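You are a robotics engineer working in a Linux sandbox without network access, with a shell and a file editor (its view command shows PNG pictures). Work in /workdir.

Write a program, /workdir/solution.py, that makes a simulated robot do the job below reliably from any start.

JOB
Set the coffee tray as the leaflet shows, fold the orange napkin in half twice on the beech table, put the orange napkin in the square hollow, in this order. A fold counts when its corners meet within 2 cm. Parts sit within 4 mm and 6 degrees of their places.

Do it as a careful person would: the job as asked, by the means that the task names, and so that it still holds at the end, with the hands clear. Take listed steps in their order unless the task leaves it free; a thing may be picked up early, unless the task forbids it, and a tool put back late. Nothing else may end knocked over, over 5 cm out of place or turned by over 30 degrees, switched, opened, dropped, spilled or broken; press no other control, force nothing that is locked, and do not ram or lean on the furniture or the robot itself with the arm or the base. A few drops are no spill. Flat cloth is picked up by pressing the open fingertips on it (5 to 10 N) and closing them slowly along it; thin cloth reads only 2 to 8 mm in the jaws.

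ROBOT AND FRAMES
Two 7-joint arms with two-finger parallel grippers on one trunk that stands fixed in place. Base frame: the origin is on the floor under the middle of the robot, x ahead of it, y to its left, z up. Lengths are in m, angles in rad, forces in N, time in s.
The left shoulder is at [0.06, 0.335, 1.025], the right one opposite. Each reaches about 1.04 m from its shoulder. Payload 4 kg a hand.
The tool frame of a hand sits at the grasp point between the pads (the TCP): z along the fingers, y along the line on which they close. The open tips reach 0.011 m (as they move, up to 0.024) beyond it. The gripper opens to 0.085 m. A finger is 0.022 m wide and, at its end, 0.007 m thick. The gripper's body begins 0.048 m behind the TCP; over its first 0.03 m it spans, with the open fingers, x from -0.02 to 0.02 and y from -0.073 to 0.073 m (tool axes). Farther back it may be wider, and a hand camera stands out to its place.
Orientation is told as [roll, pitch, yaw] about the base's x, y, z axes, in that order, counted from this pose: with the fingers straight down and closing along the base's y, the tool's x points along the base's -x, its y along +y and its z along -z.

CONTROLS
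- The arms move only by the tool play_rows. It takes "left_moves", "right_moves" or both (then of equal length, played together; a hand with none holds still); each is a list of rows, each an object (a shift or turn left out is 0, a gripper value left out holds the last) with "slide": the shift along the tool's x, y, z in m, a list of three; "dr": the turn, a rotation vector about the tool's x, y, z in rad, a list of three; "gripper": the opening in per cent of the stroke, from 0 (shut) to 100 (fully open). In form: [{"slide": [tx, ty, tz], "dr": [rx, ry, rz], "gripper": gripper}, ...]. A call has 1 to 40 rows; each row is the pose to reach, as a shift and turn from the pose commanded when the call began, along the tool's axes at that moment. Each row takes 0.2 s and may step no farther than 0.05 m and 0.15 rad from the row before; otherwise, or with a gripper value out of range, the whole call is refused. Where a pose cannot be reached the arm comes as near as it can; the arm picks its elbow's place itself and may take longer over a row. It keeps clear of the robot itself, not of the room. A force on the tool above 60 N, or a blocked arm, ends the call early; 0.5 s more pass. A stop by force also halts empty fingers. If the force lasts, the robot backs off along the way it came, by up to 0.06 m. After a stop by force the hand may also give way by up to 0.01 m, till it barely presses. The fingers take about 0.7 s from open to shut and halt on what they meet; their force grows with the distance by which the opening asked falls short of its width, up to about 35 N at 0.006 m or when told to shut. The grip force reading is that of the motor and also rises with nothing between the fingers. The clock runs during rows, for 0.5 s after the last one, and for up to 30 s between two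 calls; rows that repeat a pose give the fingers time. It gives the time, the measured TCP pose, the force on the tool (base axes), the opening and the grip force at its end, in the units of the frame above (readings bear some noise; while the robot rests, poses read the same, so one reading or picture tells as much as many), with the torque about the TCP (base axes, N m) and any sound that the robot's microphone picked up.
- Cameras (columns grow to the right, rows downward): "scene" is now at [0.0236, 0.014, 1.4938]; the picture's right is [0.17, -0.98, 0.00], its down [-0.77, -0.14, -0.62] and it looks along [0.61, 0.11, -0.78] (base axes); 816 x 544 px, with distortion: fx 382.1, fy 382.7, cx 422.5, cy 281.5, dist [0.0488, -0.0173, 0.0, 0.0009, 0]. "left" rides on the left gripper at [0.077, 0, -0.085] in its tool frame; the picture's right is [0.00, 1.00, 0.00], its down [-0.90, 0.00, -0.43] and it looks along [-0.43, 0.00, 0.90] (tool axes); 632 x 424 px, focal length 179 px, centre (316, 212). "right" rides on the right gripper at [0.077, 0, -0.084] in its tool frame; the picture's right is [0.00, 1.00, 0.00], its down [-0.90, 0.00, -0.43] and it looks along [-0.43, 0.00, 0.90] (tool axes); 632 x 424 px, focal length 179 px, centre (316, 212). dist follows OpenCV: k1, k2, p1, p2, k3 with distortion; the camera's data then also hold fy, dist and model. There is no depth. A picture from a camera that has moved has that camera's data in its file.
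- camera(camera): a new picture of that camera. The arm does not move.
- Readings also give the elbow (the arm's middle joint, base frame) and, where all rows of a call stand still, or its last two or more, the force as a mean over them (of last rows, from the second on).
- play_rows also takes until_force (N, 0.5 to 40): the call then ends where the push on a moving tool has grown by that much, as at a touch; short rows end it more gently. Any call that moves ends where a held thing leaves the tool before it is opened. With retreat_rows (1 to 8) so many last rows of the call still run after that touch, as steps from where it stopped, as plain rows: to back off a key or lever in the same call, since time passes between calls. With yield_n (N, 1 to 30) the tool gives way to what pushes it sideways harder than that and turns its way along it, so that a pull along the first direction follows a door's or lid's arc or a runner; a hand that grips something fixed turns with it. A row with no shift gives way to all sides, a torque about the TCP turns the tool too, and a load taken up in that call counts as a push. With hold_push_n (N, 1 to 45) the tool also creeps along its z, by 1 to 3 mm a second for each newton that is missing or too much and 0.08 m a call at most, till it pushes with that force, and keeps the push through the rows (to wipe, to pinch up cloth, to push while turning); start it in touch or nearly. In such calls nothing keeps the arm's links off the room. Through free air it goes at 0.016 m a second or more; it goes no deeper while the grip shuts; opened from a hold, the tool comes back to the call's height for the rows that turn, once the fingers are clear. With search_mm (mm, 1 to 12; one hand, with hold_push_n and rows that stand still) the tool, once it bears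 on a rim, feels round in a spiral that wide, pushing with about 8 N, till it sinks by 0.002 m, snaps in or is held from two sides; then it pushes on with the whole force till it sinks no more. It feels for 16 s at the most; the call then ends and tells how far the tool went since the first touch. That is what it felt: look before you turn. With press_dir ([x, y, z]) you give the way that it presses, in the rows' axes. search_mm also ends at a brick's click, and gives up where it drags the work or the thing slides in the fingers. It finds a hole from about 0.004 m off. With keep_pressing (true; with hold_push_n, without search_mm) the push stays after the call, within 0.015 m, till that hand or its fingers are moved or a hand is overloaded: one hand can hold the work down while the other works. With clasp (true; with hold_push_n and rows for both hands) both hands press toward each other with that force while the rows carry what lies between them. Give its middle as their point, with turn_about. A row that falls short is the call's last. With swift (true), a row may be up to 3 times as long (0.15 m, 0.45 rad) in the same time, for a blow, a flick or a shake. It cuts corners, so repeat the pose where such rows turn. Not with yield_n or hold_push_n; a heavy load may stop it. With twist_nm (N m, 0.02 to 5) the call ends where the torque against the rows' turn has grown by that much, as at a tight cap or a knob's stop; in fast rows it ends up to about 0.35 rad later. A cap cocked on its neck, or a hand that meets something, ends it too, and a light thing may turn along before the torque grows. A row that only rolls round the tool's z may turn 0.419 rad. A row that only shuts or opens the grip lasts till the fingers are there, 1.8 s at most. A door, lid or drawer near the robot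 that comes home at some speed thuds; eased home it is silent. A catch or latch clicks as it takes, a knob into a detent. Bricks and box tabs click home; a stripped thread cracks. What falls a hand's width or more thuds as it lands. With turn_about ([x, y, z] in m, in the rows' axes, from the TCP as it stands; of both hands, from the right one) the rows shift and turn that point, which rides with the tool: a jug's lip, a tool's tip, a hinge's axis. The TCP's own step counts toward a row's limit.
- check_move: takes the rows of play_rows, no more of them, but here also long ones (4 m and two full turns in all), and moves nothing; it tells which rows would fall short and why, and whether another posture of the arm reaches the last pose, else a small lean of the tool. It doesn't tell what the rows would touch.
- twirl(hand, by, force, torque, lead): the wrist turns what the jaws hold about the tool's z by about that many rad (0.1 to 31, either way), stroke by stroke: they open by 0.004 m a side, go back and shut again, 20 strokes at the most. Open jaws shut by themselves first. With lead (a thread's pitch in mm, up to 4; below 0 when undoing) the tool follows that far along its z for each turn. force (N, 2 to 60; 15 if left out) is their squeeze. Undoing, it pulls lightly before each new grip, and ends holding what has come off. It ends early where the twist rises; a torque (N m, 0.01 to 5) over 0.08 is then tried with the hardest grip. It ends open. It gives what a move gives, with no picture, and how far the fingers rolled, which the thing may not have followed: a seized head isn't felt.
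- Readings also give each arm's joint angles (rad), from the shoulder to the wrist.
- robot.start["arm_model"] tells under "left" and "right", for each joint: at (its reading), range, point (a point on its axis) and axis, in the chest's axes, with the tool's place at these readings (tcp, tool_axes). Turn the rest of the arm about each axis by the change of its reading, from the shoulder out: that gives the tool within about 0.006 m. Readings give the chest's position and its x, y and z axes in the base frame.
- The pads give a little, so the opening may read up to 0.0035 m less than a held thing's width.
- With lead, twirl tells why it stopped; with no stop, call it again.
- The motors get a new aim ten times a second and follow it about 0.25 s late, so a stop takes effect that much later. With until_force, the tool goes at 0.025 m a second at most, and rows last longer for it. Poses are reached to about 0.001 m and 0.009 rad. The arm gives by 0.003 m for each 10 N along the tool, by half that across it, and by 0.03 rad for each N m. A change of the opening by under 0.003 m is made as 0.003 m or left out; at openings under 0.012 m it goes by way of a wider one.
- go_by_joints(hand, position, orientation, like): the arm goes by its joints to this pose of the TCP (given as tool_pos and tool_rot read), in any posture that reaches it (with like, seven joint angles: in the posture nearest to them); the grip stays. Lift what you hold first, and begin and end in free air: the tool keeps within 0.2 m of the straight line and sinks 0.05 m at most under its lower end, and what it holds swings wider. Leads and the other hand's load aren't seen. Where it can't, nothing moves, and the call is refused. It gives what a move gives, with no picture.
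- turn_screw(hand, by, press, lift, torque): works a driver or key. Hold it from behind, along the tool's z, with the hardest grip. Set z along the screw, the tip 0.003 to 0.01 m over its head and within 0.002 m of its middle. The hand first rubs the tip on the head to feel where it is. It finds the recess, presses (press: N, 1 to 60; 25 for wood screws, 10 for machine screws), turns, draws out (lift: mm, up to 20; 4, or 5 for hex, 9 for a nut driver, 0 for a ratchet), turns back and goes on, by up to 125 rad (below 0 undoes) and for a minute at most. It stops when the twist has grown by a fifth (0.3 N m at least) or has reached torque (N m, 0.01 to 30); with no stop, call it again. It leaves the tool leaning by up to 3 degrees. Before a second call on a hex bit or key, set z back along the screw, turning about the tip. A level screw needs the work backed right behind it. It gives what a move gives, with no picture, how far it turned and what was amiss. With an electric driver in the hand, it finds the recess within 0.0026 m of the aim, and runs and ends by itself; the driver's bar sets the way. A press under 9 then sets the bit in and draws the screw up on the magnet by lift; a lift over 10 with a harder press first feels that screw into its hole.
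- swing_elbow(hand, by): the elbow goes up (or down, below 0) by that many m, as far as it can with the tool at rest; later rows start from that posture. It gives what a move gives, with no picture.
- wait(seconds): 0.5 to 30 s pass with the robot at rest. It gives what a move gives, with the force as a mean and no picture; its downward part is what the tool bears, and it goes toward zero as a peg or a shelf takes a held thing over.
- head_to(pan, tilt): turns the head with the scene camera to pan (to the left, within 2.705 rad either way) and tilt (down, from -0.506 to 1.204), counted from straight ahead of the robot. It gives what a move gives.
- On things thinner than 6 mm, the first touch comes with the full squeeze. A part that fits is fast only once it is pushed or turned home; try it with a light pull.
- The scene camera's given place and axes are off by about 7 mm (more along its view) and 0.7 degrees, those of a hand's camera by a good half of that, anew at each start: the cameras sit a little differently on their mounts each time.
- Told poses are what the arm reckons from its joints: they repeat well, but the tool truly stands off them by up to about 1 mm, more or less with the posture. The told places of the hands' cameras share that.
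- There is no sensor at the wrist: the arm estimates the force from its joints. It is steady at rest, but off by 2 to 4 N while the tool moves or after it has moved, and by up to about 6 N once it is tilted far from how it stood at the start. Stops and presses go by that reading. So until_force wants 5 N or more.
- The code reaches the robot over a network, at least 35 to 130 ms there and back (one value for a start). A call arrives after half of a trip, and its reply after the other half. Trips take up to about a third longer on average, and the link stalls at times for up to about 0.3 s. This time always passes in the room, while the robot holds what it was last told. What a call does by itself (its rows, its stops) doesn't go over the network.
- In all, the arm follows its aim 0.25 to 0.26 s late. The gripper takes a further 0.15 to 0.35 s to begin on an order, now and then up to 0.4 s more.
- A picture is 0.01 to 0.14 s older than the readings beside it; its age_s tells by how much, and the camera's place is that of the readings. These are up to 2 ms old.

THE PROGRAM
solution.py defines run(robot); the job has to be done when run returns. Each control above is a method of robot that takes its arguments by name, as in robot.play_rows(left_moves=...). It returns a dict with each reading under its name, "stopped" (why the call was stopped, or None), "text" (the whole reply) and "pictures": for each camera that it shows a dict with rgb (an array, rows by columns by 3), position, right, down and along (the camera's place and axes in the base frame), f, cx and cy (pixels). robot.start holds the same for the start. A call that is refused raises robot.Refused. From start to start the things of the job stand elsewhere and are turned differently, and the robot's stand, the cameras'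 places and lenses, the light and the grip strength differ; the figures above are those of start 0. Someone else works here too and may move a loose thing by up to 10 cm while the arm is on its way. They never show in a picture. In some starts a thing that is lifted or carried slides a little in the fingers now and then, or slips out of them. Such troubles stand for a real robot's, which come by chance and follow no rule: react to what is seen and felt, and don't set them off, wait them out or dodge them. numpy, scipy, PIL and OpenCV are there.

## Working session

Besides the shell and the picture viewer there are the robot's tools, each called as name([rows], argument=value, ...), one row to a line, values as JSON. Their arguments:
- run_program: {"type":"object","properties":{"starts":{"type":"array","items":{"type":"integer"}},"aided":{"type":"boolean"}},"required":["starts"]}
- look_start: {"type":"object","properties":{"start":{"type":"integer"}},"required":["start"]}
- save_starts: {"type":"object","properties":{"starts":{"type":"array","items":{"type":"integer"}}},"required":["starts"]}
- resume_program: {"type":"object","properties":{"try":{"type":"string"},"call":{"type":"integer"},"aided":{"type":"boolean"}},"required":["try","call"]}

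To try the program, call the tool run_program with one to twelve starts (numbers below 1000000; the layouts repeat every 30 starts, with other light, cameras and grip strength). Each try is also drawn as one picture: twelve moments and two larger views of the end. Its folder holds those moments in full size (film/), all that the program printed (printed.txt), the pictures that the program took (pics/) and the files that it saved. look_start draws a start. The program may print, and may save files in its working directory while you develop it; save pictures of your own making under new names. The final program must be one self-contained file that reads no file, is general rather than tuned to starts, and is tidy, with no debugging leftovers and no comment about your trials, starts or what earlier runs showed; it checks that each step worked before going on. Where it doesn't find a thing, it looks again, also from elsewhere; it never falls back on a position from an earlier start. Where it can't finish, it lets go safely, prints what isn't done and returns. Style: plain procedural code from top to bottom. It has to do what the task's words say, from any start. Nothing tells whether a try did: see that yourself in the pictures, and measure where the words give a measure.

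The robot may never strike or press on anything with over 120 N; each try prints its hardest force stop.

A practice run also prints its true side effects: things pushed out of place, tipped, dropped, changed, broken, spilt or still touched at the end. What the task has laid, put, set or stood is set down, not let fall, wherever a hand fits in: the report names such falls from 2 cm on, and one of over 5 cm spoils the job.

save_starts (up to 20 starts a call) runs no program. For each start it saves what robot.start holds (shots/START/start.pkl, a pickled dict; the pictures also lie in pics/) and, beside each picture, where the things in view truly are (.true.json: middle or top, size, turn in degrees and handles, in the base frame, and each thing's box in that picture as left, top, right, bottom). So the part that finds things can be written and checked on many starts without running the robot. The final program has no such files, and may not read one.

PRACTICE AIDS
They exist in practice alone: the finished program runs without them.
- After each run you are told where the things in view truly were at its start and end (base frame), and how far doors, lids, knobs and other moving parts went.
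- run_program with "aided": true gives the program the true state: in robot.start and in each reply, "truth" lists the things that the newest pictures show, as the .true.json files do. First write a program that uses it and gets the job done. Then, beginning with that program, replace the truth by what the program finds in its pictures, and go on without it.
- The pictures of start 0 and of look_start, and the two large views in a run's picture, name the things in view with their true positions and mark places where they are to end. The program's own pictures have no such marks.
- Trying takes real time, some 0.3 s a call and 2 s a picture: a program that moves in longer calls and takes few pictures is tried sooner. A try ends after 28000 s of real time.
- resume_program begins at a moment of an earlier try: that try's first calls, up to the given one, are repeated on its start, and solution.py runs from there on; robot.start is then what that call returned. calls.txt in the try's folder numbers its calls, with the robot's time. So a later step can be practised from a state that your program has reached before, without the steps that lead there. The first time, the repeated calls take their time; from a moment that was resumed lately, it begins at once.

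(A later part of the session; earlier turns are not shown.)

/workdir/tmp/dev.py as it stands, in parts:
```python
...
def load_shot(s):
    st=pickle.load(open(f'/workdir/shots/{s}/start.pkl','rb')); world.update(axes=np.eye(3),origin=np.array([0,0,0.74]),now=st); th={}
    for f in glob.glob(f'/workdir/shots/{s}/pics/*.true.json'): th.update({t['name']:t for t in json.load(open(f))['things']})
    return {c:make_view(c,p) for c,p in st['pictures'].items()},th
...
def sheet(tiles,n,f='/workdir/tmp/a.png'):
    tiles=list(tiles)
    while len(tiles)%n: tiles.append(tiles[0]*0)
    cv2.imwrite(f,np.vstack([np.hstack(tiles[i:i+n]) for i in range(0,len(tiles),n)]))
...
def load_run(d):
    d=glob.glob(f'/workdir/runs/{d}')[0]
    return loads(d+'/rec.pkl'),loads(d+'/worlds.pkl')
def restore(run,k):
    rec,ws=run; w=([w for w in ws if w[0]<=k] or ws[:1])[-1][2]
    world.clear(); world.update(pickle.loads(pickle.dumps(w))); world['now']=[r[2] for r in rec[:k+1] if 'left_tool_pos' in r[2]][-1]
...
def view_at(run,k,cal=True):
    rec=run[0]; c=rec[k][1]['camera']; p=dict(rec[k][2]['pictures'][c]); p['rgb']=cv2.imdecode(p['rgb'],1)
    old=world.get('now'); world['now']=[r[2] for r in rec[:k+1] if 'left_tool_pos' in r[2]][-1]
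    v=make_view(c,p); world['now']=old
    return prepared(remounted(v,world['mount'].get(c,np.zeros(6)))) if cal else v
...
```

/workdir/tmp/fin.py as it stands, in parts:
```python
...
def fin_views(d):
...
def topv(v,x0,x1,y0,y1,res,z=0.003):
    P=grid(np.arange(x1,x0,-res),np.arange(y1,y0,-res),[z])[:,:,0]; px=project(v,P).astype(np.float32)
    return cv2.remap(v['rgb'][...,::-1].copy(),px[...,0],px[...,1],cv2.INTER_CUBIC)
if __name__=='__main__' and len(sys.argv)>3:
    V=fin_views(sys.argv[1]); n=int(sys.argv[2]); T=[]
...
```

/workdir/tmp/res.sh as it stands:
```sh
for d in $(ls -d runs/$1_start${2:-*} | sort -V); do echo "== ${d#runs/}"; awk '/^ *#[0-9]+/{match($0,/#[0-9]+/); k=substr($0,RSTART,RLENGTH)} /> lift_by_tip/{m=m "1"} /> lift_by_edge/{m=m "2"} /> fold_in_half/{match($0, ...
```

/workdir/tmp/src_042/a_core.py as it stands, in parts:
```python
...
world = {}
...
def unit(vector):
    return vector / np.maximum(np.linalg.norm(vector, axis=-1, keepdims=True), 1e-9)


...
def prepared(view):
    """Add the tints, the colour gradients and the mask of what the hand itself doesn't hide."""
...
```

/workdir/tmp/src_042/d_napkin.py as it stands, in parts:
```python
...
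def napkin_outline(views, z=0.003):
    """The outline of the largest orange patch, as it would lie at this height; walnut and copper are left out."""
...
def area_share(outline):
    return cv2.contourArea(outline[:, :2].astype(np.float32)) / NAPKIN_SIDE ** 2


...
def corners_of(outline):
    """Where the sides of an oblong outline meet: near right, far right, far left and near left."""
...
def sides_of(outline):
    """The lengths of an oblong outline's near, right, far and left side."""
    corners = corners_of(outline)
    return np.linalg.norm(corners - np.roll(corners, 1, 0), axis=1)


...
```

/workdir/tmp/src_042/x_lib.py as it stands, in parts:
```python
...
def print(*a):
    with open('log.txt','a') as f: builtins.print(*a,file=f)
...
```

View /workdir/tmp/a.jpg

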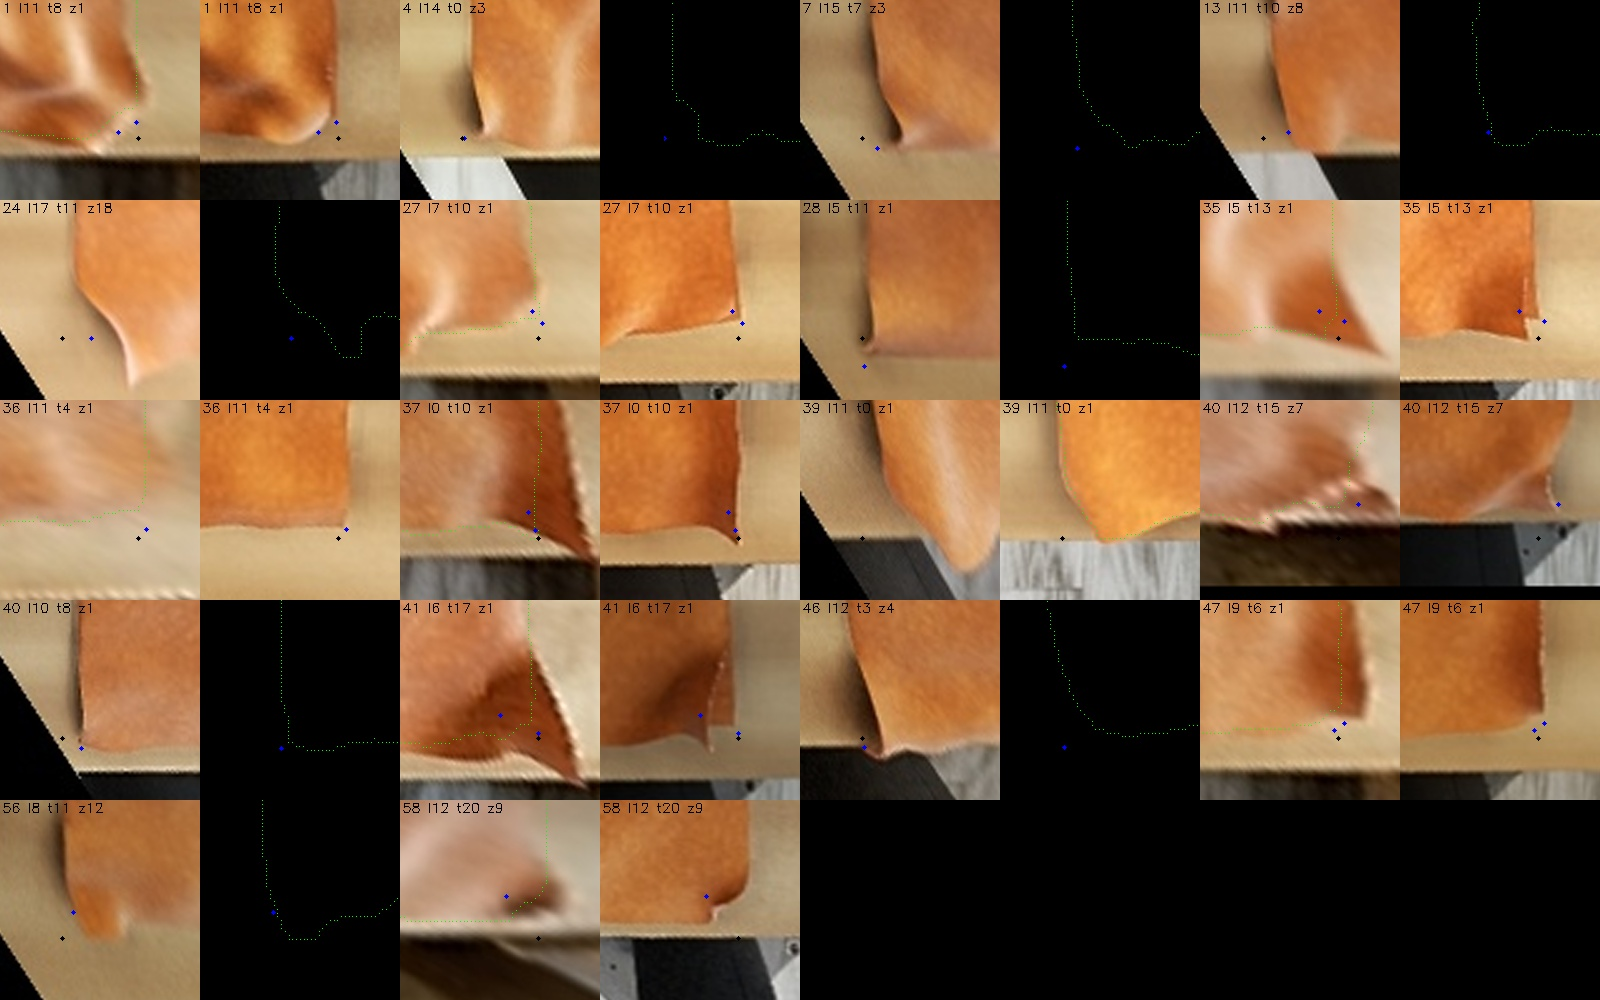

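```bash
cd /workdir && cat > tmp/t97.py <<'E'
exec(open('/workdir/tmp/dev.py').read())
V,th=load_shot(3)
for n,t in th.items(): print(n,{k:v for k,v in t.items() if k not in('name','box')})
st=world['now']; print(st['arm_model'])
E
python3 tmp/t97.py; cat tmp/fk.py; echo ------; cat tmp/fake2.py; echo -----; cat tmp/jr.py | head -50; tail -3 runs/040_start3/calls.txt; cat runs/040_start3/printed.txt; sed -n 140,330p src/b_things.py
```

```text
copper cup holder {'centre': [0.579, -0.339, 0.763], 'size': [0.057, 0.057, 0.038], 'yaw': 73.0, 'tilt': 0, 'foot_top_z': [0.744, 0.782]}
porcelain cup {'centre': [0.614, -0.254, 0.765], 'size': [0.047, 0.047, 0.042], 'yaw': -133.0, 'tilt': 0, 'foot_top_z': [0.744, 0.786]}
copper dome {'centre': [0.636, -0.391, 0.763], 'size': [0.05, 0.05, 0.039], 'yaw': -133.0, 'tilt': 0, 'foot_top_z': [0.744, 0.783]}
teal tumbler {'centre': [0.7, -0.338, 0.781], 'size': [0.05, 0.05, 0.075], 'yaw': -133.0, 'tilt': 0, 'foot_top_z': [0.744, 0.819]}
brass sweet dish {'centre': [0.767, -0.288, 0.761], 'size': [0.059, 0.059, 0.034], 'yaw': -133.0, 'tilt': 0, 'foot_top_z': [0.744, 0.778]}
pink sweet {'centre': [0.658, -0.185, 0.752], 'size': [0.038, 0.038, 0.016], 'yaw': -133.0, 'tilt': 0, 'foot_top_z': [0.744, 0.76]}
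brass dish lid {'centre': [0.713, -0.237, 0.76], 'size': [0.058, 0.058, 0.032], 'yaw': -133.0, 'tilt': 0, 'foot_top_z': [0.744, 0.776]}
orange napkin {'centre': [0.418, -0.575, 0.761], 'corners': [[0.362, -0.469, 0.745], [0.296, -0.519, 0.741], [0.455, -0.662, 0.741], [0.504, -0.607, 0.766]], 'top_z': 0.797, 'own_corners': [[0.41, -0.58, 0.744], [0.501, -0.63, 0.742], [0.35, -0.576, 0.765], [0.296, -0.519, 0.741]], 'lies_open': 0.24}
beech table {'top': [0.573, -0.672, 0.74], 'size': [1.19, 0.79], 'yaw': -135.0}
coffee leaflet {'centre': [0.687, -0.847, 0.873], 'size': [0.42, 0.193, 0.265], 'yaw': -148.0, 'tilt': 0, 'foot_top_z': [0.74, 1.005]}
blue cup tray {'centre': [0.654, -0.298, 0.747], 'size': [0.26, 0.25, 0.014], 'yaw': -133.0, 'tilt': 0, 'foot_top_z': [0.74, 0.754]}
walnut coffee tray {'centre': [0.219, -0.743, 0.748], 'size': [0.204, 0.3, 0.016], 'yaw': -135.0, 'tilt': 0, 'foot_top_z': [0.74, 0.756]}
{'left': {'at': [0.78418, 0.63163, -0.01536, 0.86464, 0.00942, 1.64654, 2.3459], 'range': [[-3.05433, 3.05433], [-2.19911, 2.19911], [-3.05433, 3.05433], [0.03491, 2.53073], [-3.05433, 3.05433], [-2.04204, 2.04204], [-3.05433, 3.05433]], 'point': [[0.06, 0.33, -0.1284], [0.0638, 0.3338, 0.0], [0.1562, 0.2506, 0.1698], [0.2396, 0.1584, 0.3396], [0.3805, 0.0055, 0.3553], [0.4543, -0.0701, 0.3632], [0.4541, -0.0701, 0.1957]], 'axis': [[0.0, 0.0, -1.0], [0.7062, 0.708, 0.0], [0.418, -0.417, 0.8071], [0.7149, 0.6992, -0.0091], [0.6977, -0.7125, 0.0746], [0.7144, 0.6997, 0.0003], [-0.0005, 0.0009, -1.0]], 'slides': [False, False, False, False, False, False, False], 'tcp': [0.454, -0.07, 0.0537], 'tool_axes': [[-1.0, 0.0002, 0.0005], [0.0002, 1.0, 0.0009], [-0.0005, 0.0009, -1.0]]}, 'right': {'at': [-0.08674, 0.53041, 0.67823, 1.39173, -0.33266, 1.3343, -2.36649], 'range':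 [[-3.05433, 3.05433], [-2.19911, 2.19911], [-3.05433, 3.05433], [0.03491, 2.53073], [-3.05433, 3.05433], [-2.04204, 2.04204], [-3.05433, 3.05433]], 'point': [[0.06, -0.33, -0.1284], [0.0595, -0.3354, 0.0], [0.165, -0.3509, 0.1815], [0.2749, -0.3555, 0.3609], [0.4236, -0.4926, 0.3101], [0.4973, -0.5646, 0.2853], [0.4974, -0.5645, 0.1179]], 'axis': [[0.0, 0.0, 1.0], [0.0867, 0.9962, 0.0], [-0.504, 0.0439, -0.8626], [0.6067, 0.7288, -0.3175], [-0.6946, 0.6802, 0.2341], [0.6996, 0.7145, 0.0], [-0.0001, 0.0001, 1.0]], 'slides': [False, False, False, False, False, False, False], 'tcp': [0.4975, -0.5645, -0.0242], 'tool_axes': [[-1.0, -0.0002, -0.0001], [-0.0002, 1.0, -0.0001], [0.0001, -0.0001, -1.0]]}}
V=dict(skew=0, gap=0.02, sweep=0.05, low=0.005, bite=0.027, iron=0.004, push=0.018, inset=0.011, inner=0.016, flat=1.15); VERB=1
def result(*a): print(a)
take_posture = lambda *a: None
o=at(100); smooth_corners(near_corners(o)); print(fold_once(near_corners(o))); o=at(109); print(fold_again()); o=at(126); o=see_folded(in_lane(0.07,-0.08,0.),'left'); print(measures(o))
print(put_napkin(o)); at(137); settle_napkin()
------
exec(open('/workdir/tmp/fake.py').read().split("exec(sys.argv[2])")[0])
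V={'two': 1, 'ahead': 0, 'press': 10, 'depth': 0.045}
def result(*a): pass
def late(): return False
Fake.Refused=ValueError
def gbj(s,hand,position,orientation,like):
    now=dict(world['now']); now[hand+'_tool_pos']=position; now[hand+'_tool_rot']=orientation; return now
Fake.go_by_joints=gbj
exec(sys.argv[2])
-----
import pickle,glob,sys,numpy as np
np.set_printoptions(suppress=True,precision=2,linewidth=200)
for d in sorted(glob.glob(f'/workdir/runs/{sys.argv[1]}_start*')):
    J={'left':[],'right':[]}
    with open(d+'/rec.pkl','rb') as f:
        while True:
            try: n,kw,o=pickle.load(f)
            except EOFError: break
            for h in J:
                if h+'_joint angles' in o: J[h].append(o[h+'_joint angles'])
    for h in J:
        a=np.array(J[h]); print(d[14:].ljust(12),h[0],a[0],a[40:].min(0),a[40:].max(0))
        points = table_grid(0.01, 0.0)[6:, 4:-4].reshape(-1, 3)
        pixels = project(view, points[np.argsort(np.linalg.norm(points - view["position"], axis=1))[:2500]])
        tint = sample(view["tint"], pixels[sample(view["free"], pixels) > 0.99])
        if len(tint):
            tints.append(np.median(tint[tint[:, 2] > np.percentile(tint[:, 2], 90) - 0.3], 0))
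    return np.median(tints, 0)


def tray_outline(eye):
    points, tangents = rectangle(TRAY_SIZE)
    facing = (np.cross(tangents, UP) * (eye - points)).sum(1) > 0
    square = rectangle(SQUARE_SIZE)
    pieces = [(points + TRAY_TOP * UP * ~facing[:, None], tangents),
              (square[0] + at_height(SQUARE_MIDDLE, TRAY_TOP), square[1])]
    pieces += [([x, y, TRAY_TOP] + radius * ring(48), np.cross(UP, ring(48)))
               for name, (x, y, radius) in HOLLOWS.items() if name not in world["set"]]
    return [np.vstack(column) for column in zip(*pieces)]


def clearest(views, point):
    """The view that sees what is around a point most steeply, and least hidden by the hand."""
    circle = point + 0.02 * UP + 0.03 * ring(12)
    return max(views, key=lambda view: unit(view["position"] - point)[2]
               * sample(view["free"], project(view, circle)).mean())


def best_shift(view, outline, place, reach, step):
    """The place, shifted along the table, at which the outline lies best on edges, and its score."""
    span = np.arange(-reach, reach + step / 2, step)
    shifts = grid(span, span, [0.0]).reshape(-1, 3)
    points, tangents = outline((view["position"] - place[0]) @ place[1])
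    scores = outline_score(view, placed(place, points) + shifts[:, None], tangents @ place[1].T)
    return (place[0] + shifts[scores.argmax()], place[1]), scores.max()


def best_of(choices):
    """Of (choice, score) pairs, the one with the highest score."""
    return max(choices, key=lambda choice: choice[1], default=(None, -np.inf))


def find_tray(views, name):
    """Look for the coffee tray or the blue tray all over the table."""
    size = TRAY_SIZE if name == "tray" else BLUE_TRAY_SIZE
    points = table_grid(0.003, 0.012)
    place, score = best_rectangle(tint_map(views, name, points), points, size, np.radians(np.arange(-44, 45, 2)))
    if name == "tray" and score > 0.4:
        view = clearest(views, place[0])
        place, _ = best_of(best_shift(view, tray_outline, (place[0], turn(angle * UP) @ place[1]), 0.016, 0.002)
                           for angle in np.arange(-0.06, 0.061, 0.015))
        place, score = fit_outline([view], tray_outline, place, SLIDE_AND_SPIN)
    if score > 0.4:
        world[name] = place
    return score > 0.4


def find_heap(views):
    """Note the room that the crumpled napkin takes."""
    points = table_grid(0.006, 0.02)
    mask = cv2.morphologyEx((tint_map(views, "napkin", points) > 0.4).astype(np.uint8), cv2.MORPH_OPEN, np.ones((3, 3)))
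    count, labels, stats, _ = cv2.connectedComponentsWithStats(cv2.dilate(mask, np.ones((5, 5))))
    if count > 1:
        world["heap"] = points[labels == 1 + stats[1:, cv2.CC_STAT_AREA].argmax()] + 0.04 * UP


def ground_height(points):
    """The height of what a part would stand on at these points."""
    return np.select([outside_by(world["tray"], SQUARE_SIZE, points, SQUARE_MIDDLE) < 0,
                      outside_by(world["tray"], TRAY_SIZE, points) < 0,
                      outside_by(world["blue tray"], BLUE_TRAY_SIZE, points) < 0], [HOLLOW_FLOOR, TRAY_TOP, 0.004])


def seat(name):
    base, height, _ = SEATS[name]
    return placed(world[base], at_height(HOLLOWS[name], height) if base == "tray" else height * UP)


def part_outline(name, eye, above=-1.0):
    """The rims and the sides of a part that show from the eye, as points and tangents."""
    section = SECTIONS[name]
    steps = unit(np.diff(section, axis=0))
    normals = steps[:, ::-1] * [1, -1]
    away, toward, spokes = np.hypot(*eye[:2]), np.arctan2(eye[1], eye[0]), ring(48)
    offsets = normals[:, 1] * eye[2] - (normals * section[:-1]).sum(1)
    facing = normals[:, :1] * (spokes @ eye) + offsets[:, None] > 0
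    points, tangents = [], []
    for i in range(1, len(steps)):
        shown = (facing[i - 1] != facing[i]) & (steps[i] @ normals[i - 1] < 0)
        shown |= facing[i - 1] & facing[i] & (steps[i] @ steps[i - 1] < 0.3)
        shown &= np.arange(48) % int(0.02 / section[i, 0] + 0.8) == 0
        points.append(section[i, 0] * spokes[shown] + section[i, 1] * UP)
        tangents.append(np.cross(UP, spokes[shown]))
        if abs(offsets[i]) < abs(normals[i, 0]) * away:
            count = int(np.linalg.norm(section[i + 1] - section[i]) / 0.005) + 1
            line = np.linspace(section[i], section[i + 1], 2 * count + 1)[1::2]
            for sign in (-1, 1):
                plane = np.array([direction(toward + sign * np.arccos(-offsets[i] / normals[i, 0] / away)), UP])
                points.append(line @ plane)
                tangents.append(np.tile(steps[i] @ plane, (count, 1)))
    points, tangents = np.vstack(points), np.vstack(tangents)
    solid = cv2.fillPoly(np.zeros((400, 200), np.uint8), [np.round(section * 5000).astype(np.int32)], 1)
    rays = points[:, None] + np.arange(0.002, 0.07, 0.001)[:, None] * unit(eye - points)[:, None]
    cut = 5000 * np.stack([np.linalg.norm(rays[..., :2], axis=-1), rays[..., 2]], -1)
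    shown = (sample(cv2.erode(solid, np.ones((3, 3), np.uint8)), cut).max(1) < 0.99) & (points[:, 2] > above)
    return points[shown], tangents[shown]


def part_middle(name):
    """The middle of a part's bulk, in its own frame."""
    section = SECTIONS[name]
    return section[section[:, 0] > 0.01, 1].max() / 2 * UP


def part_surface(name):
    """Points all over the outside of a part, in its own frame."""
    section = SECTIONS[name]
    levels = np.vstack([np.linspace(a, b, int(np.linalg.norm(b - a) / 0.008) + 2)
                        for a, b in zip(section, section[1:]) if b[1] > a[1]])
    return np.vstack([radius * ring(int(1000 * radius) + 1) + z * UP for radius, z in np.unique(levels, axis=0)])


SURFACES = {name: part_surface(name) for name in SECTIONS}


def resting(name, spot, axes):
    """The place of a part that is turned this way, has its middle over the spot and touches down at its height."""
    return at_height(spot - axes @ part_middle(name), spot[2] - (SURFACES[name] @ axes[2]).min()), axes


def blob_score(views, name, middles):
    """How much more of the part's tint the views show at these places than around them."""
    radius = SECTIONS[name][:, 0].max()
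    inner = np.vstack([0.3 * ring(5), 0.65 * ring(10)]) * radius
    outer = 1.25 * np.hypot(radius, part_middle(name)[2]) * ring(12)
    sums = np.zeros((2, 2, len(middles)))
    for view in views:
        sight = unit(middles - view["position"])
        across = unit(np.cross(sight, [1.0, 0.0, 0.0]))
        discs = np.stack([across, np.cross(sight, across), sight], 1)
        sums += [np.mean(tinted(view, name, middles[:, None] + pattern @ discs), -1) for pattern in (inner, outer)]
    return sums[0, 0] / np.maximum(sums[0, 1], 0.6) - 0.8 * sums[1, 0] / np.maximum(sums[1, 1], 0.1)


def settle_part(views, name, place, freedom=SLIDE, hidden=-1.0):
    """The place near this one where the part's outline fits best, and how sure that is."""
    def outline(eye):
        return part_outline(name, eye, hidden)

    place, _ = best_shift(views[0], outline, place, 0.008, 0.001)
    place, share = fit_outline(views, outline, place, freedom, (3, 2, 1.5)[-1 - len(views):])
    return place, share * min(1.0, 2.5 * blob_score(views, name, placed(place, part_middle(name))[None])[0])


def likely_spots(views, name, count):
    """The spots on the table, apart from the other parts, that show most of the part's tint."""
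    spots = table_grid(0.006, 0.0)[8:, 6:-6].reshape(-1, 3)
    spots[:, 2] = ground_height(spots)
    blobs = blob_score(views, name, spots + np.minimum(part_middle(name), 0.028))
    for other in (SECTIONS.keys() & world.keys()) - {name, SEATS[name][0]}:
        blobs[np.linalg.norm((spots - world[other][0])[:, :2], axis=1) < 0.03] = -1
    for _ in range(count):
        yield spots[blobs.argmax()]
        blobs[np.linalg.norm(spots - spots[blobs.argmax()], axis=1) < 0.015] = -1


def find_part(views, name):
    """Look for a part as it was last seen, then upright all over the table. Gives its place and how sure that is."""
    found = [settle_part([clearest(views, world[name][0])], name, world[name])] if name in world else []
    if best_of(found)[1] < 0.6:
        found += [settle_part([clearest(views, spot)], name, (spot, LEVEL)) for spot in likely_spots(views, name, 8)]
    return best_of(found)


def shows_crumbs(views, place):
    """Whether the sweet shows the green crumbs of its top."""
    face = placed(place, part_middle("sweet")) + grid(*[np.arange(-0.012, 0.012, 0.001)] * 2, [0.008]).reshape(-1, 3)
    yellowness = [sample(view["tint"], project(view, face)) @ [-1, 1, 0] for view in views]
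    return min(np.percentile(values, 95) - np.median(values) for values in yellowness) > 0.2


def find_fallen(views, name, spots):
    """Look for a part at these spots in all the ways in which it may lie. Gives its place and how sure that is."""
    found = []
    for spot in spots:
        steps = ground_height(spot + SECTIONS[name][1, 0] * ring(16))
        found.append(settle_part(views, name, (spot, LEVEL)))
        for tilt in LYING_TILTS[name] + (0.3,) * bool(np.ptp(steps) > 0):
            poses = [resting(name, spot, turn(tilt * hinge)) for hinge in ring(1 if tilt > 3 else 20)]
            place, _ = best_of(best_shift(views[0], lambda eye: part_outline(name, eye), place, 0.018, 0.002)
                               for place in poses)
            place, score = settle_part(views, name, place, ANY_WAY)
            found.append((place, score - 0.12))tail: cannot open 'runs/040_start3/calls.txt' for reading: No such file or directory
cat: runs/040_start3/printed.txt: No such file or directory
```

View /workdir/runs/040_start3/film.png

```text
The path /workdir/runs/040_start3/film.png does not exist. Please provide a valid path.
```

```bash
cd /workdir && sh tmp/res.sh 041 40; sh tmp/res.sh 039 9; sh tmp/res.sh 041 23;  sh tmp/res.sh 039 23; cat > tmp/t98.py <<'E'
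exec(open('/workdir/tmp/dev.py').read())
I=lambda x:(np.array(x)*1000).round().astype(int).tolist()
for f in ('e1','e_038','e_041'):
  for d,g,o,T,idx,dist,lack,op in pickle.load(open(f'tmp/{f}.pkl','rb')):
    if op>0.93 and (dist.max()>0.013 or lack.max()>0.009): print(d,g[0],'idx',idx,'true',I(dist),'z',I(T[:,2]),'lack',I(lack),op)
E
python3 tmp/t98.py
```

```text
== 041_start40
#138 12q-1ssss trail [ 88. -17.] -0.107 273 of 290 behind 132 w 1.6 2.0
#174 q0s trail [12. -9.] 0.025 279 of 294 behind 208 w 1.6 2.0
#201 q0 trail [16.  4.] 0.03 297 of 294 behind 204 w 1.6 1.6
#214 fold1 [14,150,1] [6,0,6] [-13,-13,4] [10,-281,6] max 294 top 14 [300,149,302,146] [12,5]
#254 q1sss FAULT drop right 1
#275 d fold1 [122,92,1] [-58,1,-1] [-17,-6,0] [-20,-112,0] max 123 top 43 [81,187,152,209] [-83,8]
#275 fold1 [122,92,1] [-58,1,-1] [-17,-6,0] [-20,-112,0] max 123 top 43 [81,187,152,209] [-83,8]
#363 12q1sss trail [203. -32.] -0.049 334 of 267 behind 17 w 2.0 2.0
#408 q0ss trail [ 63. -30.] -0.215 94 of 256 behind 157 w 1.6 1.3
#459 22 ZeroDivisionError
== 039_start9
#420 12q0s trail [21. -4.] 0.047 227 of 236 behind 199 w 1.8 2.1
#465 q-1ss trail [ 85. -21.] -0.031 275 of 291 behind 135 w 1.8 2.1
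#530 q-1ssss trail [ 17. -19.] -0.003 243 of 238 behind 203 w 1.8 2.1
#577 q2ss trail [ 16. -13.] -0.044 240 of 247 behind 204 w 2.1 1.8
#615 q1s trail [ 87. -13.] -0.032 293 of 297 behind 133 w 2.1 2.4
#677 2q0s trail [13.  8.] 0.04 281 of 294 behind 207 w 1.8 1.8
#691 fold1 [7,150,1] [11,7,2] [-9,4,7] [11,-288,7] max 295 top 15 [294,150,297,147] [10,6]
#718 q1s trail [20. -5.] -0.044 146 of 147 behind 200 w 2.1 2.1
#732  ZeroDivisionError
== 041_start23
#450 1222q-1s trail [ 65. -43.] -0.215 155 of 280 behind 155 w 1.7 1.7
#488 q0s trail [ 14. -36.] 0.001 293 of 248 behind 206 w 1.7 2.0
#638 q1sd22q-1ssX ZeroDivisionError
== 039_start23
#423 122q0s trail [10. -5.] 0.047 292 of 296 behind 210 w 1.7 1.7
#428 trail [39. -6.] 0.02 291 of 296 behind 206 w 1.7 1.7
#442 fold1 [34,139,6] [6,2,-2] [-1,-1,3] [1,-289,-4] max 292 top 11 [296,146,299,147] [9,4]
#469 q1s trail [ 19. -24.] -0.104 148 of 148 behind 201 w 2.0 2.0
#483 fold2 [26,-99,7] [-1,6,-1] [1,-3,-4] [3,5,-2] max 8 top 15 [151,148,155,149] [10,4]
#516 s put,outside 8
#516 fold2 [81,-383,13] [1,4,0] [0,-3,-2] [2,5,-2] max 5 top 25 [158,147,155,151] [35,17]
#523 fold2 [81,-383,13] [1,4,0] [0,-3,-2] [2,5,-2] max 5 top 25 [161,133,165,101] [18,-12]
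#582 1q-1ss trail [ 110. -338.] 0.043 171 of 235 behind 110 w 2.0 2.3
#637 22 ZeroDivisionError
036_start0 169 idx [3 0 1 2] true [1, 11, 13, 11] z [1, 4, 13, 7] lack [3, 12, 5, 14] 0.96
036_start0 217 idx [3 0 1 2] true [3, 3, 13, 18] z [1, 1, 11, 14] lack [5, 7, 4, 16] 0.97
036_start0 226 idx [3 0 1 2] true [3, 4, 10, 17] z [1, 1, 12, 15] lack [4, 8, 4, 17] 0.97
036_start10 175 idx [2 3 0 1] true [9, 9, 4, 13] z [12, 11, 1, 9] lack [6, 11, 4, 18] 0.97
036_start10 199 idx [3 2 1 0] true [4, 14, 8, 5] z [1, 7, 9, 9] lack [5, 13, 3, 7] 0.96
036_start10 208 idx [3 2 1 0] true [1, 15, 9, 5] z [1, 7, 9, 9] lack [5, 15, 4, 6] 0.96
036_start11 315 idx [3 2 1 0] true [6, 12, 6, 22] z [9, 1, 8, 1] lack [4, 10, 1, 10] 0.96
036_start11 333 idx [3 2 1 0] true [4, 10, 3, 16] z [6, 1, 8, 1] lack [6, 8, 1, 6] 0.95
036_start13 110 idx [3 0 1 2] true [7, 2, 5, 12] z [3, 1, 14, 8] lack [5, 4, 2, 11] 0.94
036_start13 119 idx [3 0 1 2] true [7, 5, 5, 13] z [3, 1, 14, 7] lack [5, 3, 3, 11] 0.95
036_start22 154 idx [2 3 0 1] true [7, 3, 3, 17] z [11, 2, 3, 12] lack [8, 4, 3, 11] 0.94
039_start2 413 idx [0 3 2 1] true [1, 3, 17, 6] z [1, 1, 14, 16] lack [2, 5, 6, 1] 0.97
038_start0 103 idx [1 0 3 2] true [11, 9, 2, 5] z [8, 1, 1, 15] lack [8, 12, 3, 3] 0.95
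038_start0 364 idx [2 3 0 1] true [3, 16, 3, 2] z [1, 1, 1, 1] lack [5, 15, 3, 1] 0.99
038_start11 273 idx [1 0 3 2] true [7, 3, 1, 20] z [13, 2, 1, 23] lack [3, 6, 3, 16] 0.94
038_start11 282 idx [1 0 3 2] true [6, 2, 2, 19] z [11, 1, 1, 23] lack [3, 5, 2, 16] 0.95
038_start14 150 idx [1 0 3 2] true [3, 3, 3, 63] z [1, 1, 1, 9] lack [4, 5, 4, 13] 0.94
038_start14 311 idx [1 0 3 2] true [1, 5, 16, 1] z [1, 10, -24, 1] lack [5, 3, 7, 4] 0.94
038_start26 88 idx [1 2 3 0] true [7, 14, 2, 1] z [12, 1, 1, 1] lack [6, 11, 3, 2] 0.95
038_start26 97 idx [1 2 3 0] true [6, 9, 0, 2] z [12, 1, 1, 1] lack [4, 9, 4, 2] 0.96
038_start5 182 idx [2 3 0 1] true [4, 6, 2, 2] z [7, 1, 1, 1] lack [2, 11, 4, 2] 1.0
038_start5 321 idx [3 2 1 0] true [2, 13, 8, 3] z [1, 18, 15, 3] lack [5, 5, 4, 5] 0.98
041_start23 497 idx [1 0 3 2] true [4, 13, 1, 1] z [1, 17, 1, 1] lack [5, 10, 2, 2] 0.98
041_start23 603 idx [3 0 1 2] true [8, 0, 6, 11] z [4, 1, 1, 15] lack [11, 4, 7, 4] 0.98
041_start23 636 idx [2 3 0 1] true [9, 4, 5, 9] z [7, -2, 1, 16] lack [9, 10, 5, 7] 0.96
041_start27 449 idx [1 0 3 2] true [4, 2, 2, 14] z [2, 1, 7, 15] lack [5, 6, 3, 8] 0.97
041_start40 181 idx [0 1 2 3] true [2, 22, 4, 3] z [1, 1, 1, 6] lack [1, 14, 4, 2] 0.99
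```

```bash
cd /workdir && cat > tmp/t99.py <<'E'
exec(open('/workdir/tmp/fin.py').read().split("if __name__")[0])
T=[]
def tiles(V,tag):
    o=napkin_outline(V); C=corners_of(o); lack=cKDTree(o).query(C)[0]; c=C[lack.argmax()]
    v=min(V,key=lambda v:np.linalg.norm(v['position']-c)); m=c+0.02*unit(o.mean(0)-c)
    im=topv(v,m[0]-0.04,m[0]+0.04,m[1]-0.04,m[1]+0.04,0.0004)[:199,:199].copy(); cv2.putText(im,'%s c%d l%d'%(tag,lack.argmax(),1000*lack.max()),(2,12),0,0.45,(0,0,0)); T.append(im)
for d,k in (('041_start40',181),('038_start0',364),('036_start0',226),('036_start10',208),('036_start11',315),('036_start13',119),('036_start22',154),('038_start11',282)):
    run=load_run(d); restore(run,k+2); tiles([view_at(run,k),view_at(run,k+2)],d[1:3]+'_'+d[9:]); del run
V=fin_views('042_start108'); ks=sorted(V)
for a,b in zip(ks,ks[1:]):
    if a>300 and b==a+2 and V[a]['camera']=='left' and V[b]['camera']=='right':
        W=[prepared(V[a]),prepared(V[b])]; o=napkin_outline(W); print(a,round(area_share(o),2),(1000*sides_of(o)).round(),(1000*cKDTree(o).query(corners_of(o))[0]).round(),V[a]['tool'][0].round(2))
        if area_share(o)>0.75 and V[a]['tool'][0][2]>0.19: tiles(W,str(a))
sheet(T,8,'tmp/a.jpg')
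E
python3 tmp/t99.py
```

```text
366 0.23 [103. 237.  61. 221.] [ 4. 13. 13.  6.] [0.15 0.19 0.21]
396 0.63 [230. 182. 265. 222.] [ 7. 11. 25.  8.] [0.15 0.19 0.22]
421 0.86 [270. 294. 231. 268.] [ 2.  7. 21.  4.] [0.15 0.19 0.21]
431 0.79 [273. 229. 240. 259.] [10. 12.  8.  2.] [0.15 0.19 0.21]
441 0.83 [280. 239. 253. 267.] [12. 15.  7.  2.] [0.15 0.19 0.22]
460 0.77 [276. 233. 270. 261.] [ 5. 12.  2. 16.] [0.22 0.13 0.15]
465 0.76 [299. 230. 270. 249.] [ 5. 14.  2. 20.] [0.24 0.13 0.15]
477 1.01 [280. 295. 297. 296.] [ 5. 16.  3. 10.] [0.15 0.19 0.22]
486 0.86 [217. 295. 294. 294.] [13.  8. 13.  3.] [0.15 0.19 0.21]
496 0.86 [212. 295. 294. 294.] [12.  7. 12.  4.] [0.15 0.19 0.22]
515 0.88 [293. 209. 310. 280.] [ 9.  9. 11. 17.] [0.22 0.09 0.15]
520 0.88 [293. 210. 316. 281.] [ 8. 14. 11. 18.] [0.24 0.09 0.15]
529 0.9 [291. 295. 231. 299.] [ 7.  7.  5. 13.] [0.15 0.19 0.22]
539 0.96 [289. 289. 275. 296.] [ 7.  6.  4. 11.] [0.15 0.19 0.21]
558 0.77 [295. 234. 254. 259.] [ 4. 13.  4.  3.] [0.22 0.13 0.15]
569 1.03 [295. 297. 299. 297.] [ 4.  3. 13.  3.] [0.15 0.19 0.22]
588 0.74 [298. 229. 254. 266.] [ 7.  6.  1. 13.] [0.22 0.13 0.15]
600 0.51 [298. 149. 300. 146.] [4. 2. 5. 7.] [0.15 0.19 0.21]
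609 0.51 [143. 295. 148. 301.] [4. 5. 4. 4.] [0.15 0.19 0.22]
628 0.38 [150. 232. 210. 225.] [5. 2. 9. 1.] [0.22 0.06 0.15]
640 0.26 [152. 150. 151. 147.] [6. 4. 3. 3.] [0.15 0.19 0.21]
```

View /workdir/tmp/a.jpg

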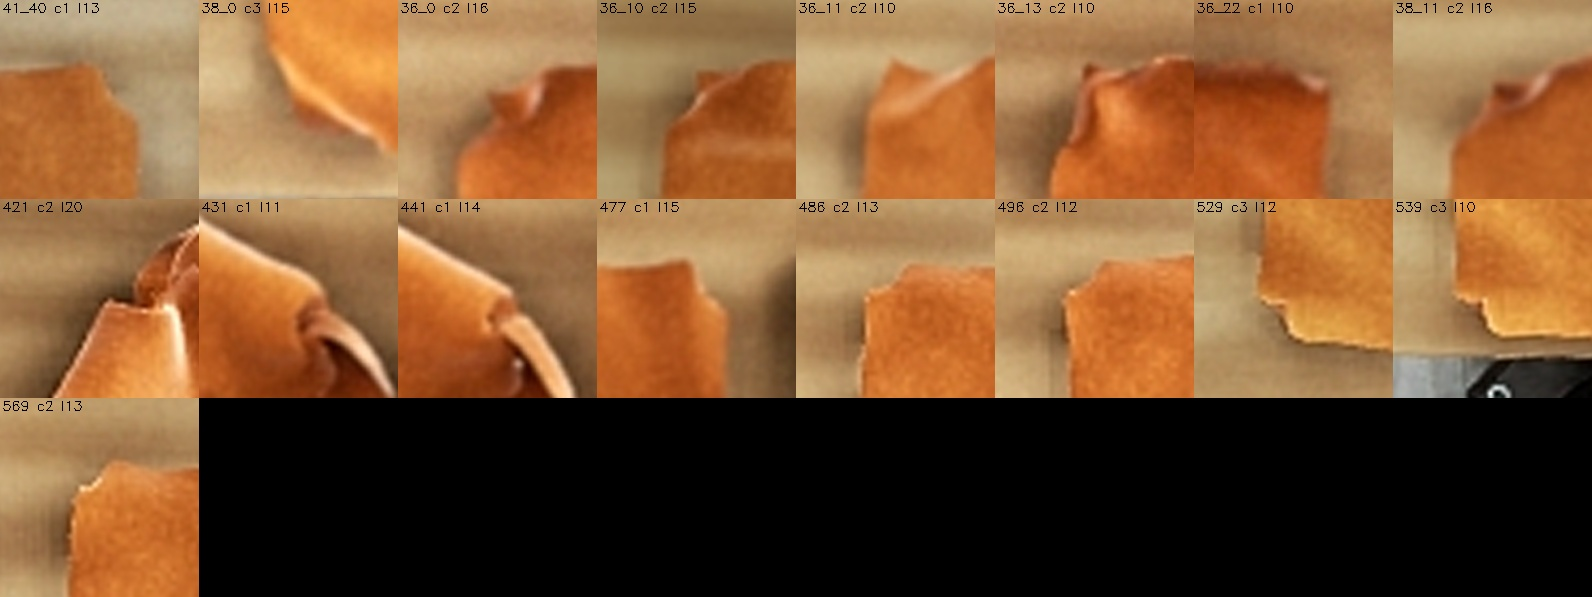

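```bash
cd /workdir && ls src; cat src/x12.py; grep -l "pickle.load" src/*.py; grep -h "RESULT fold" runs/039_*/log.txt runs/041_*/log.txt | sed 's/.*RESULT \(fold.\).* max \([0-9]*\).*\(\[[-0-9, ]*\]\)$/\1 \2 \3/' | sort | tr '\n' ';'; echo; sed -n '535,572p' runs/042_start108/calls.txt | tr '\n' ';'; ls runs/042_start108/pics | tail -44 | grep png | tr '\n' ' '; grep -n "#17[5-9]\|#18[0-9]" runs/041_start40/log.txt | cut -c1-170
```

```text
a_core.py
b_things.py
c_parts.py
d_napkin.py
w_run.py
x1.py
x10.py
x11.py
x12.py
x2.py
x3.py
x4.py
x5.py
x6.py
x7.py
x8.py
x9.py
x_lib.py
z_dev.py
# fault injection, cloth only
FAULTS = {31: ['clamp left 0', 'clamp right 1', 'clamp left 2'], 43: ['clamp left 1', 'drop left 0'], 40: ['drop right 1']}
def my_start(): return int(os.getcwd().split('start')[-1])
_set_tray, _clamp, _carry_side, _take_side2 = set_tray, clamp, carry_side, take_side
def set_tray():
    return True if my_start() in FAULTS else _set_tray()
def take_side(outline, bite):
    world['stage'] = BITES.index(bite); return _take_side2(outline, bite)
def fault(kind, hand):
    key = f"{kind} {hand} {world['stage']}"
    if key in FAULTS.get(my_start(), []):
        FAULTS[my_start()].remove(key); log('RESULT FAULT', key); return True
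def clamp(hand):
    return not fault('clamp', hand) and _clamp(hand)
def carry_side(ways, pitches, speed=0.17):
    for hand in HANDS:
        if fault('drop', hand):
            _carry_side({h: ways[h][:2] for h in HANDS}, pitches[:2], speed); grip([hand], [0.03, 0.03, 0.03, 0.03, 0.0])
            return _carry_side({h: ways[h][2:] for h in HANDS}, pitches[2:], speed)
    return _carry_side(ways, pitches, speed)
src/x9.py
fold1 123 [-83, 8];fold1 123 [-83, 8];fold1 288 [11, 5];fold1 290 [7, 7];fold1 291 [7, 3];fold1 292 [10, 3];fold1 292 [11, 6];fold1 292 [7, 7];fold1 292 [9, 4];fold1 293 [10, 6];fold1 293 [12, 5];fold1 293 [9, 8];fold1 294 [12, 5];fold1 294 [12, 8];fold1 294 [7, 4];fold1 295 [10, 5];fold1 295 [10, 6];fold1 295 [11, 7];fold1 295 [9, 3];fold1 296 [10, 10];fold1 296 [10, 5];fold1 296 [13, 3];fold1 296 [13, 4];fold1 296 [7, 3];fold1 296 [9, 5];fold1 296 [9, 5];fold1 297 [11, 4];fold2 10 [4, -1];fold2 10 [5, 0];fold2 10 [9, 7];fold2 11 [6, 5];fold2 11 [7, -1];fold2 11 [7, 3];fold2 11 [7, 6];fold2 11 [9, 8];fold2 12 [10, 5];fold2 12 [7, -4];fold2 12 [8, 2];fold2 13 [8, 8];fold2 13 [9, 9];fold2 4 [10, 7];fold2 4 [2, 0];fold2 5 [12, 10];fold2 5 [18, -12];fold2 5 [35, 17];fold2 5 [4, 2];fold2 5 [4, 2];fold2 6 [2, -1];fold2 6 [7, 0];fold2 6 [8, 3];fold2 6 [8, 5];fold2 7 [17, 8];fold2 7 [3, 0];fold2 7 [5, 3];fold2 7 [6, 2];fold2 7 [6, 5];fold2 7 [7, 4];fold2 7 [7, 5];fold2 7 [8, 5];fold2 7 [8, 7];fold2 7 [9, 8];fold2 7 [9, 8];fold2 8 [10, 4];fold2 8 [2, -4];fold2 8 [5, 4];fold2 9 [12, 5];fold2 9 [9, 7];
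535 947.2 s wait;536 947.2 s camera;537 951.9 s play_rows;538 953.9 s wait;539 955.1 s play_rows;540 958.1 s play_rows;541 960.9 s play_rows;542 968.2 s go_by_joints;543 975.4 s play_rows;544 976.5 s wait;545 976.6 s camera;546 977.7 s wait;547 977.8 s camera;548 980.6 s play_rows;549 981.8 s play_rows;550 990.4 s play_rows;551 991.4 s play_rows;552 996.6 s play_rows;553 997.7 s wait;554 997.8 s camera;555 998.9 s wait;556 999.0 s camera;557 1007.2 s go_by_joints;558 1009.2 s play_rows;559 1011.2 s play_rows;560 1014.7 s play_rows;561 1015.9 s play_rows;562 1019.3 s play_rows;563 1020.5 s play_rows;564 1023.1 s play_rows;565 1024.1 s play_rows;566 1029.5 s go_by_joints;567 1031.8 s play_rows;568 1034.1 s play_rows;569 1036.7 s play_rows;570 1045.1 s play_rows;571 1046.2 s wait;572 1046.3 s camera;560_right.png 569_left.png 571_right.png 588_left.png 590_right.png 600_left.png 602_right.png 609_left.png 611_right.png 628_left.png 630_right.png 640_left.png 642_right.png 644_right.png 667_right.png 669_right.png 672_right.png 675_right.png 678_right.png 681_right.png 684_right.png 687_right.png 278:  #175 t342/1113  L4 [287.6, 135.1, 70.3] R(h1.45 t0.76) F[0, -2, -2] w1.6 R4 [281.8, -144.9, 64.9] R(h1.60 t0.35) F[0, -1, -1] w2.0 
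280:  #176 t344/1120  L2 [287.5, 135.0, 70.1] R(h1.45 t0.76) F[0, -2, -2] w20.0 R2 [282.3, -145.3, 64.8] R(h1.60 t0.35) F[0, 1, -2] w20.0 
282:  #177 t345/1122  L2 [316.0, 135.5, 77.3] R(h1.34 t0.78) F[0, -3, -1] w20.0 R2 [310.8, -146.5, 70.5] R(h1.62 t0.44) F[0, 0, -2] w20.0 
283:  #178 t347/1125  L3 [315.6, 135.4, 138.4] R(h1.34 t0.78) F[0, -2, -3] w40.0 R3 [312.2, -146.0, 130.3] R(h1.62 t0.44) F[0, 1, -2] w40.0 
285: #179 t353/1133  L27 [149.4, 192.6, 215.6] R(h-1.57 t0.35) F[-1, -3, 0] w40.0 R27 [149.9, -203.5, 216.9] R(h1.57 t0.34) F[2, 0, -2] w40.0 
286: #181 cam left
287: #183 cam right
294:    #184 t363/1148 go_by_joints 
295:    #185 t365/1152  R6 [-47.0, -140.8, 0.5] R(h1.68 t1.08) F[0, 0, -2] w54.7 
296:    #186 t367/1155  R7 [-14.8, -141.1, 24.2] R(h1.67 t1.35) F[-1, 1, -3] w54.7 
299:    #187 t370/1159  L14 [81.0, -4.3, 59.2] R(h-0.01 t0.00) F[0, 1, -1] w77.9 
300:    #188 t372/1162  L3 [80.9, -4.3, 19.4] R(h-0.01 t0.00) F[-1, -1, 0] w77.9 
301:    #189 t375/1176  L13 [45.4, -3.3, 13.5] R(h0.01 t0.01) F[2, -1, 11] w79.6 MISS7 
```

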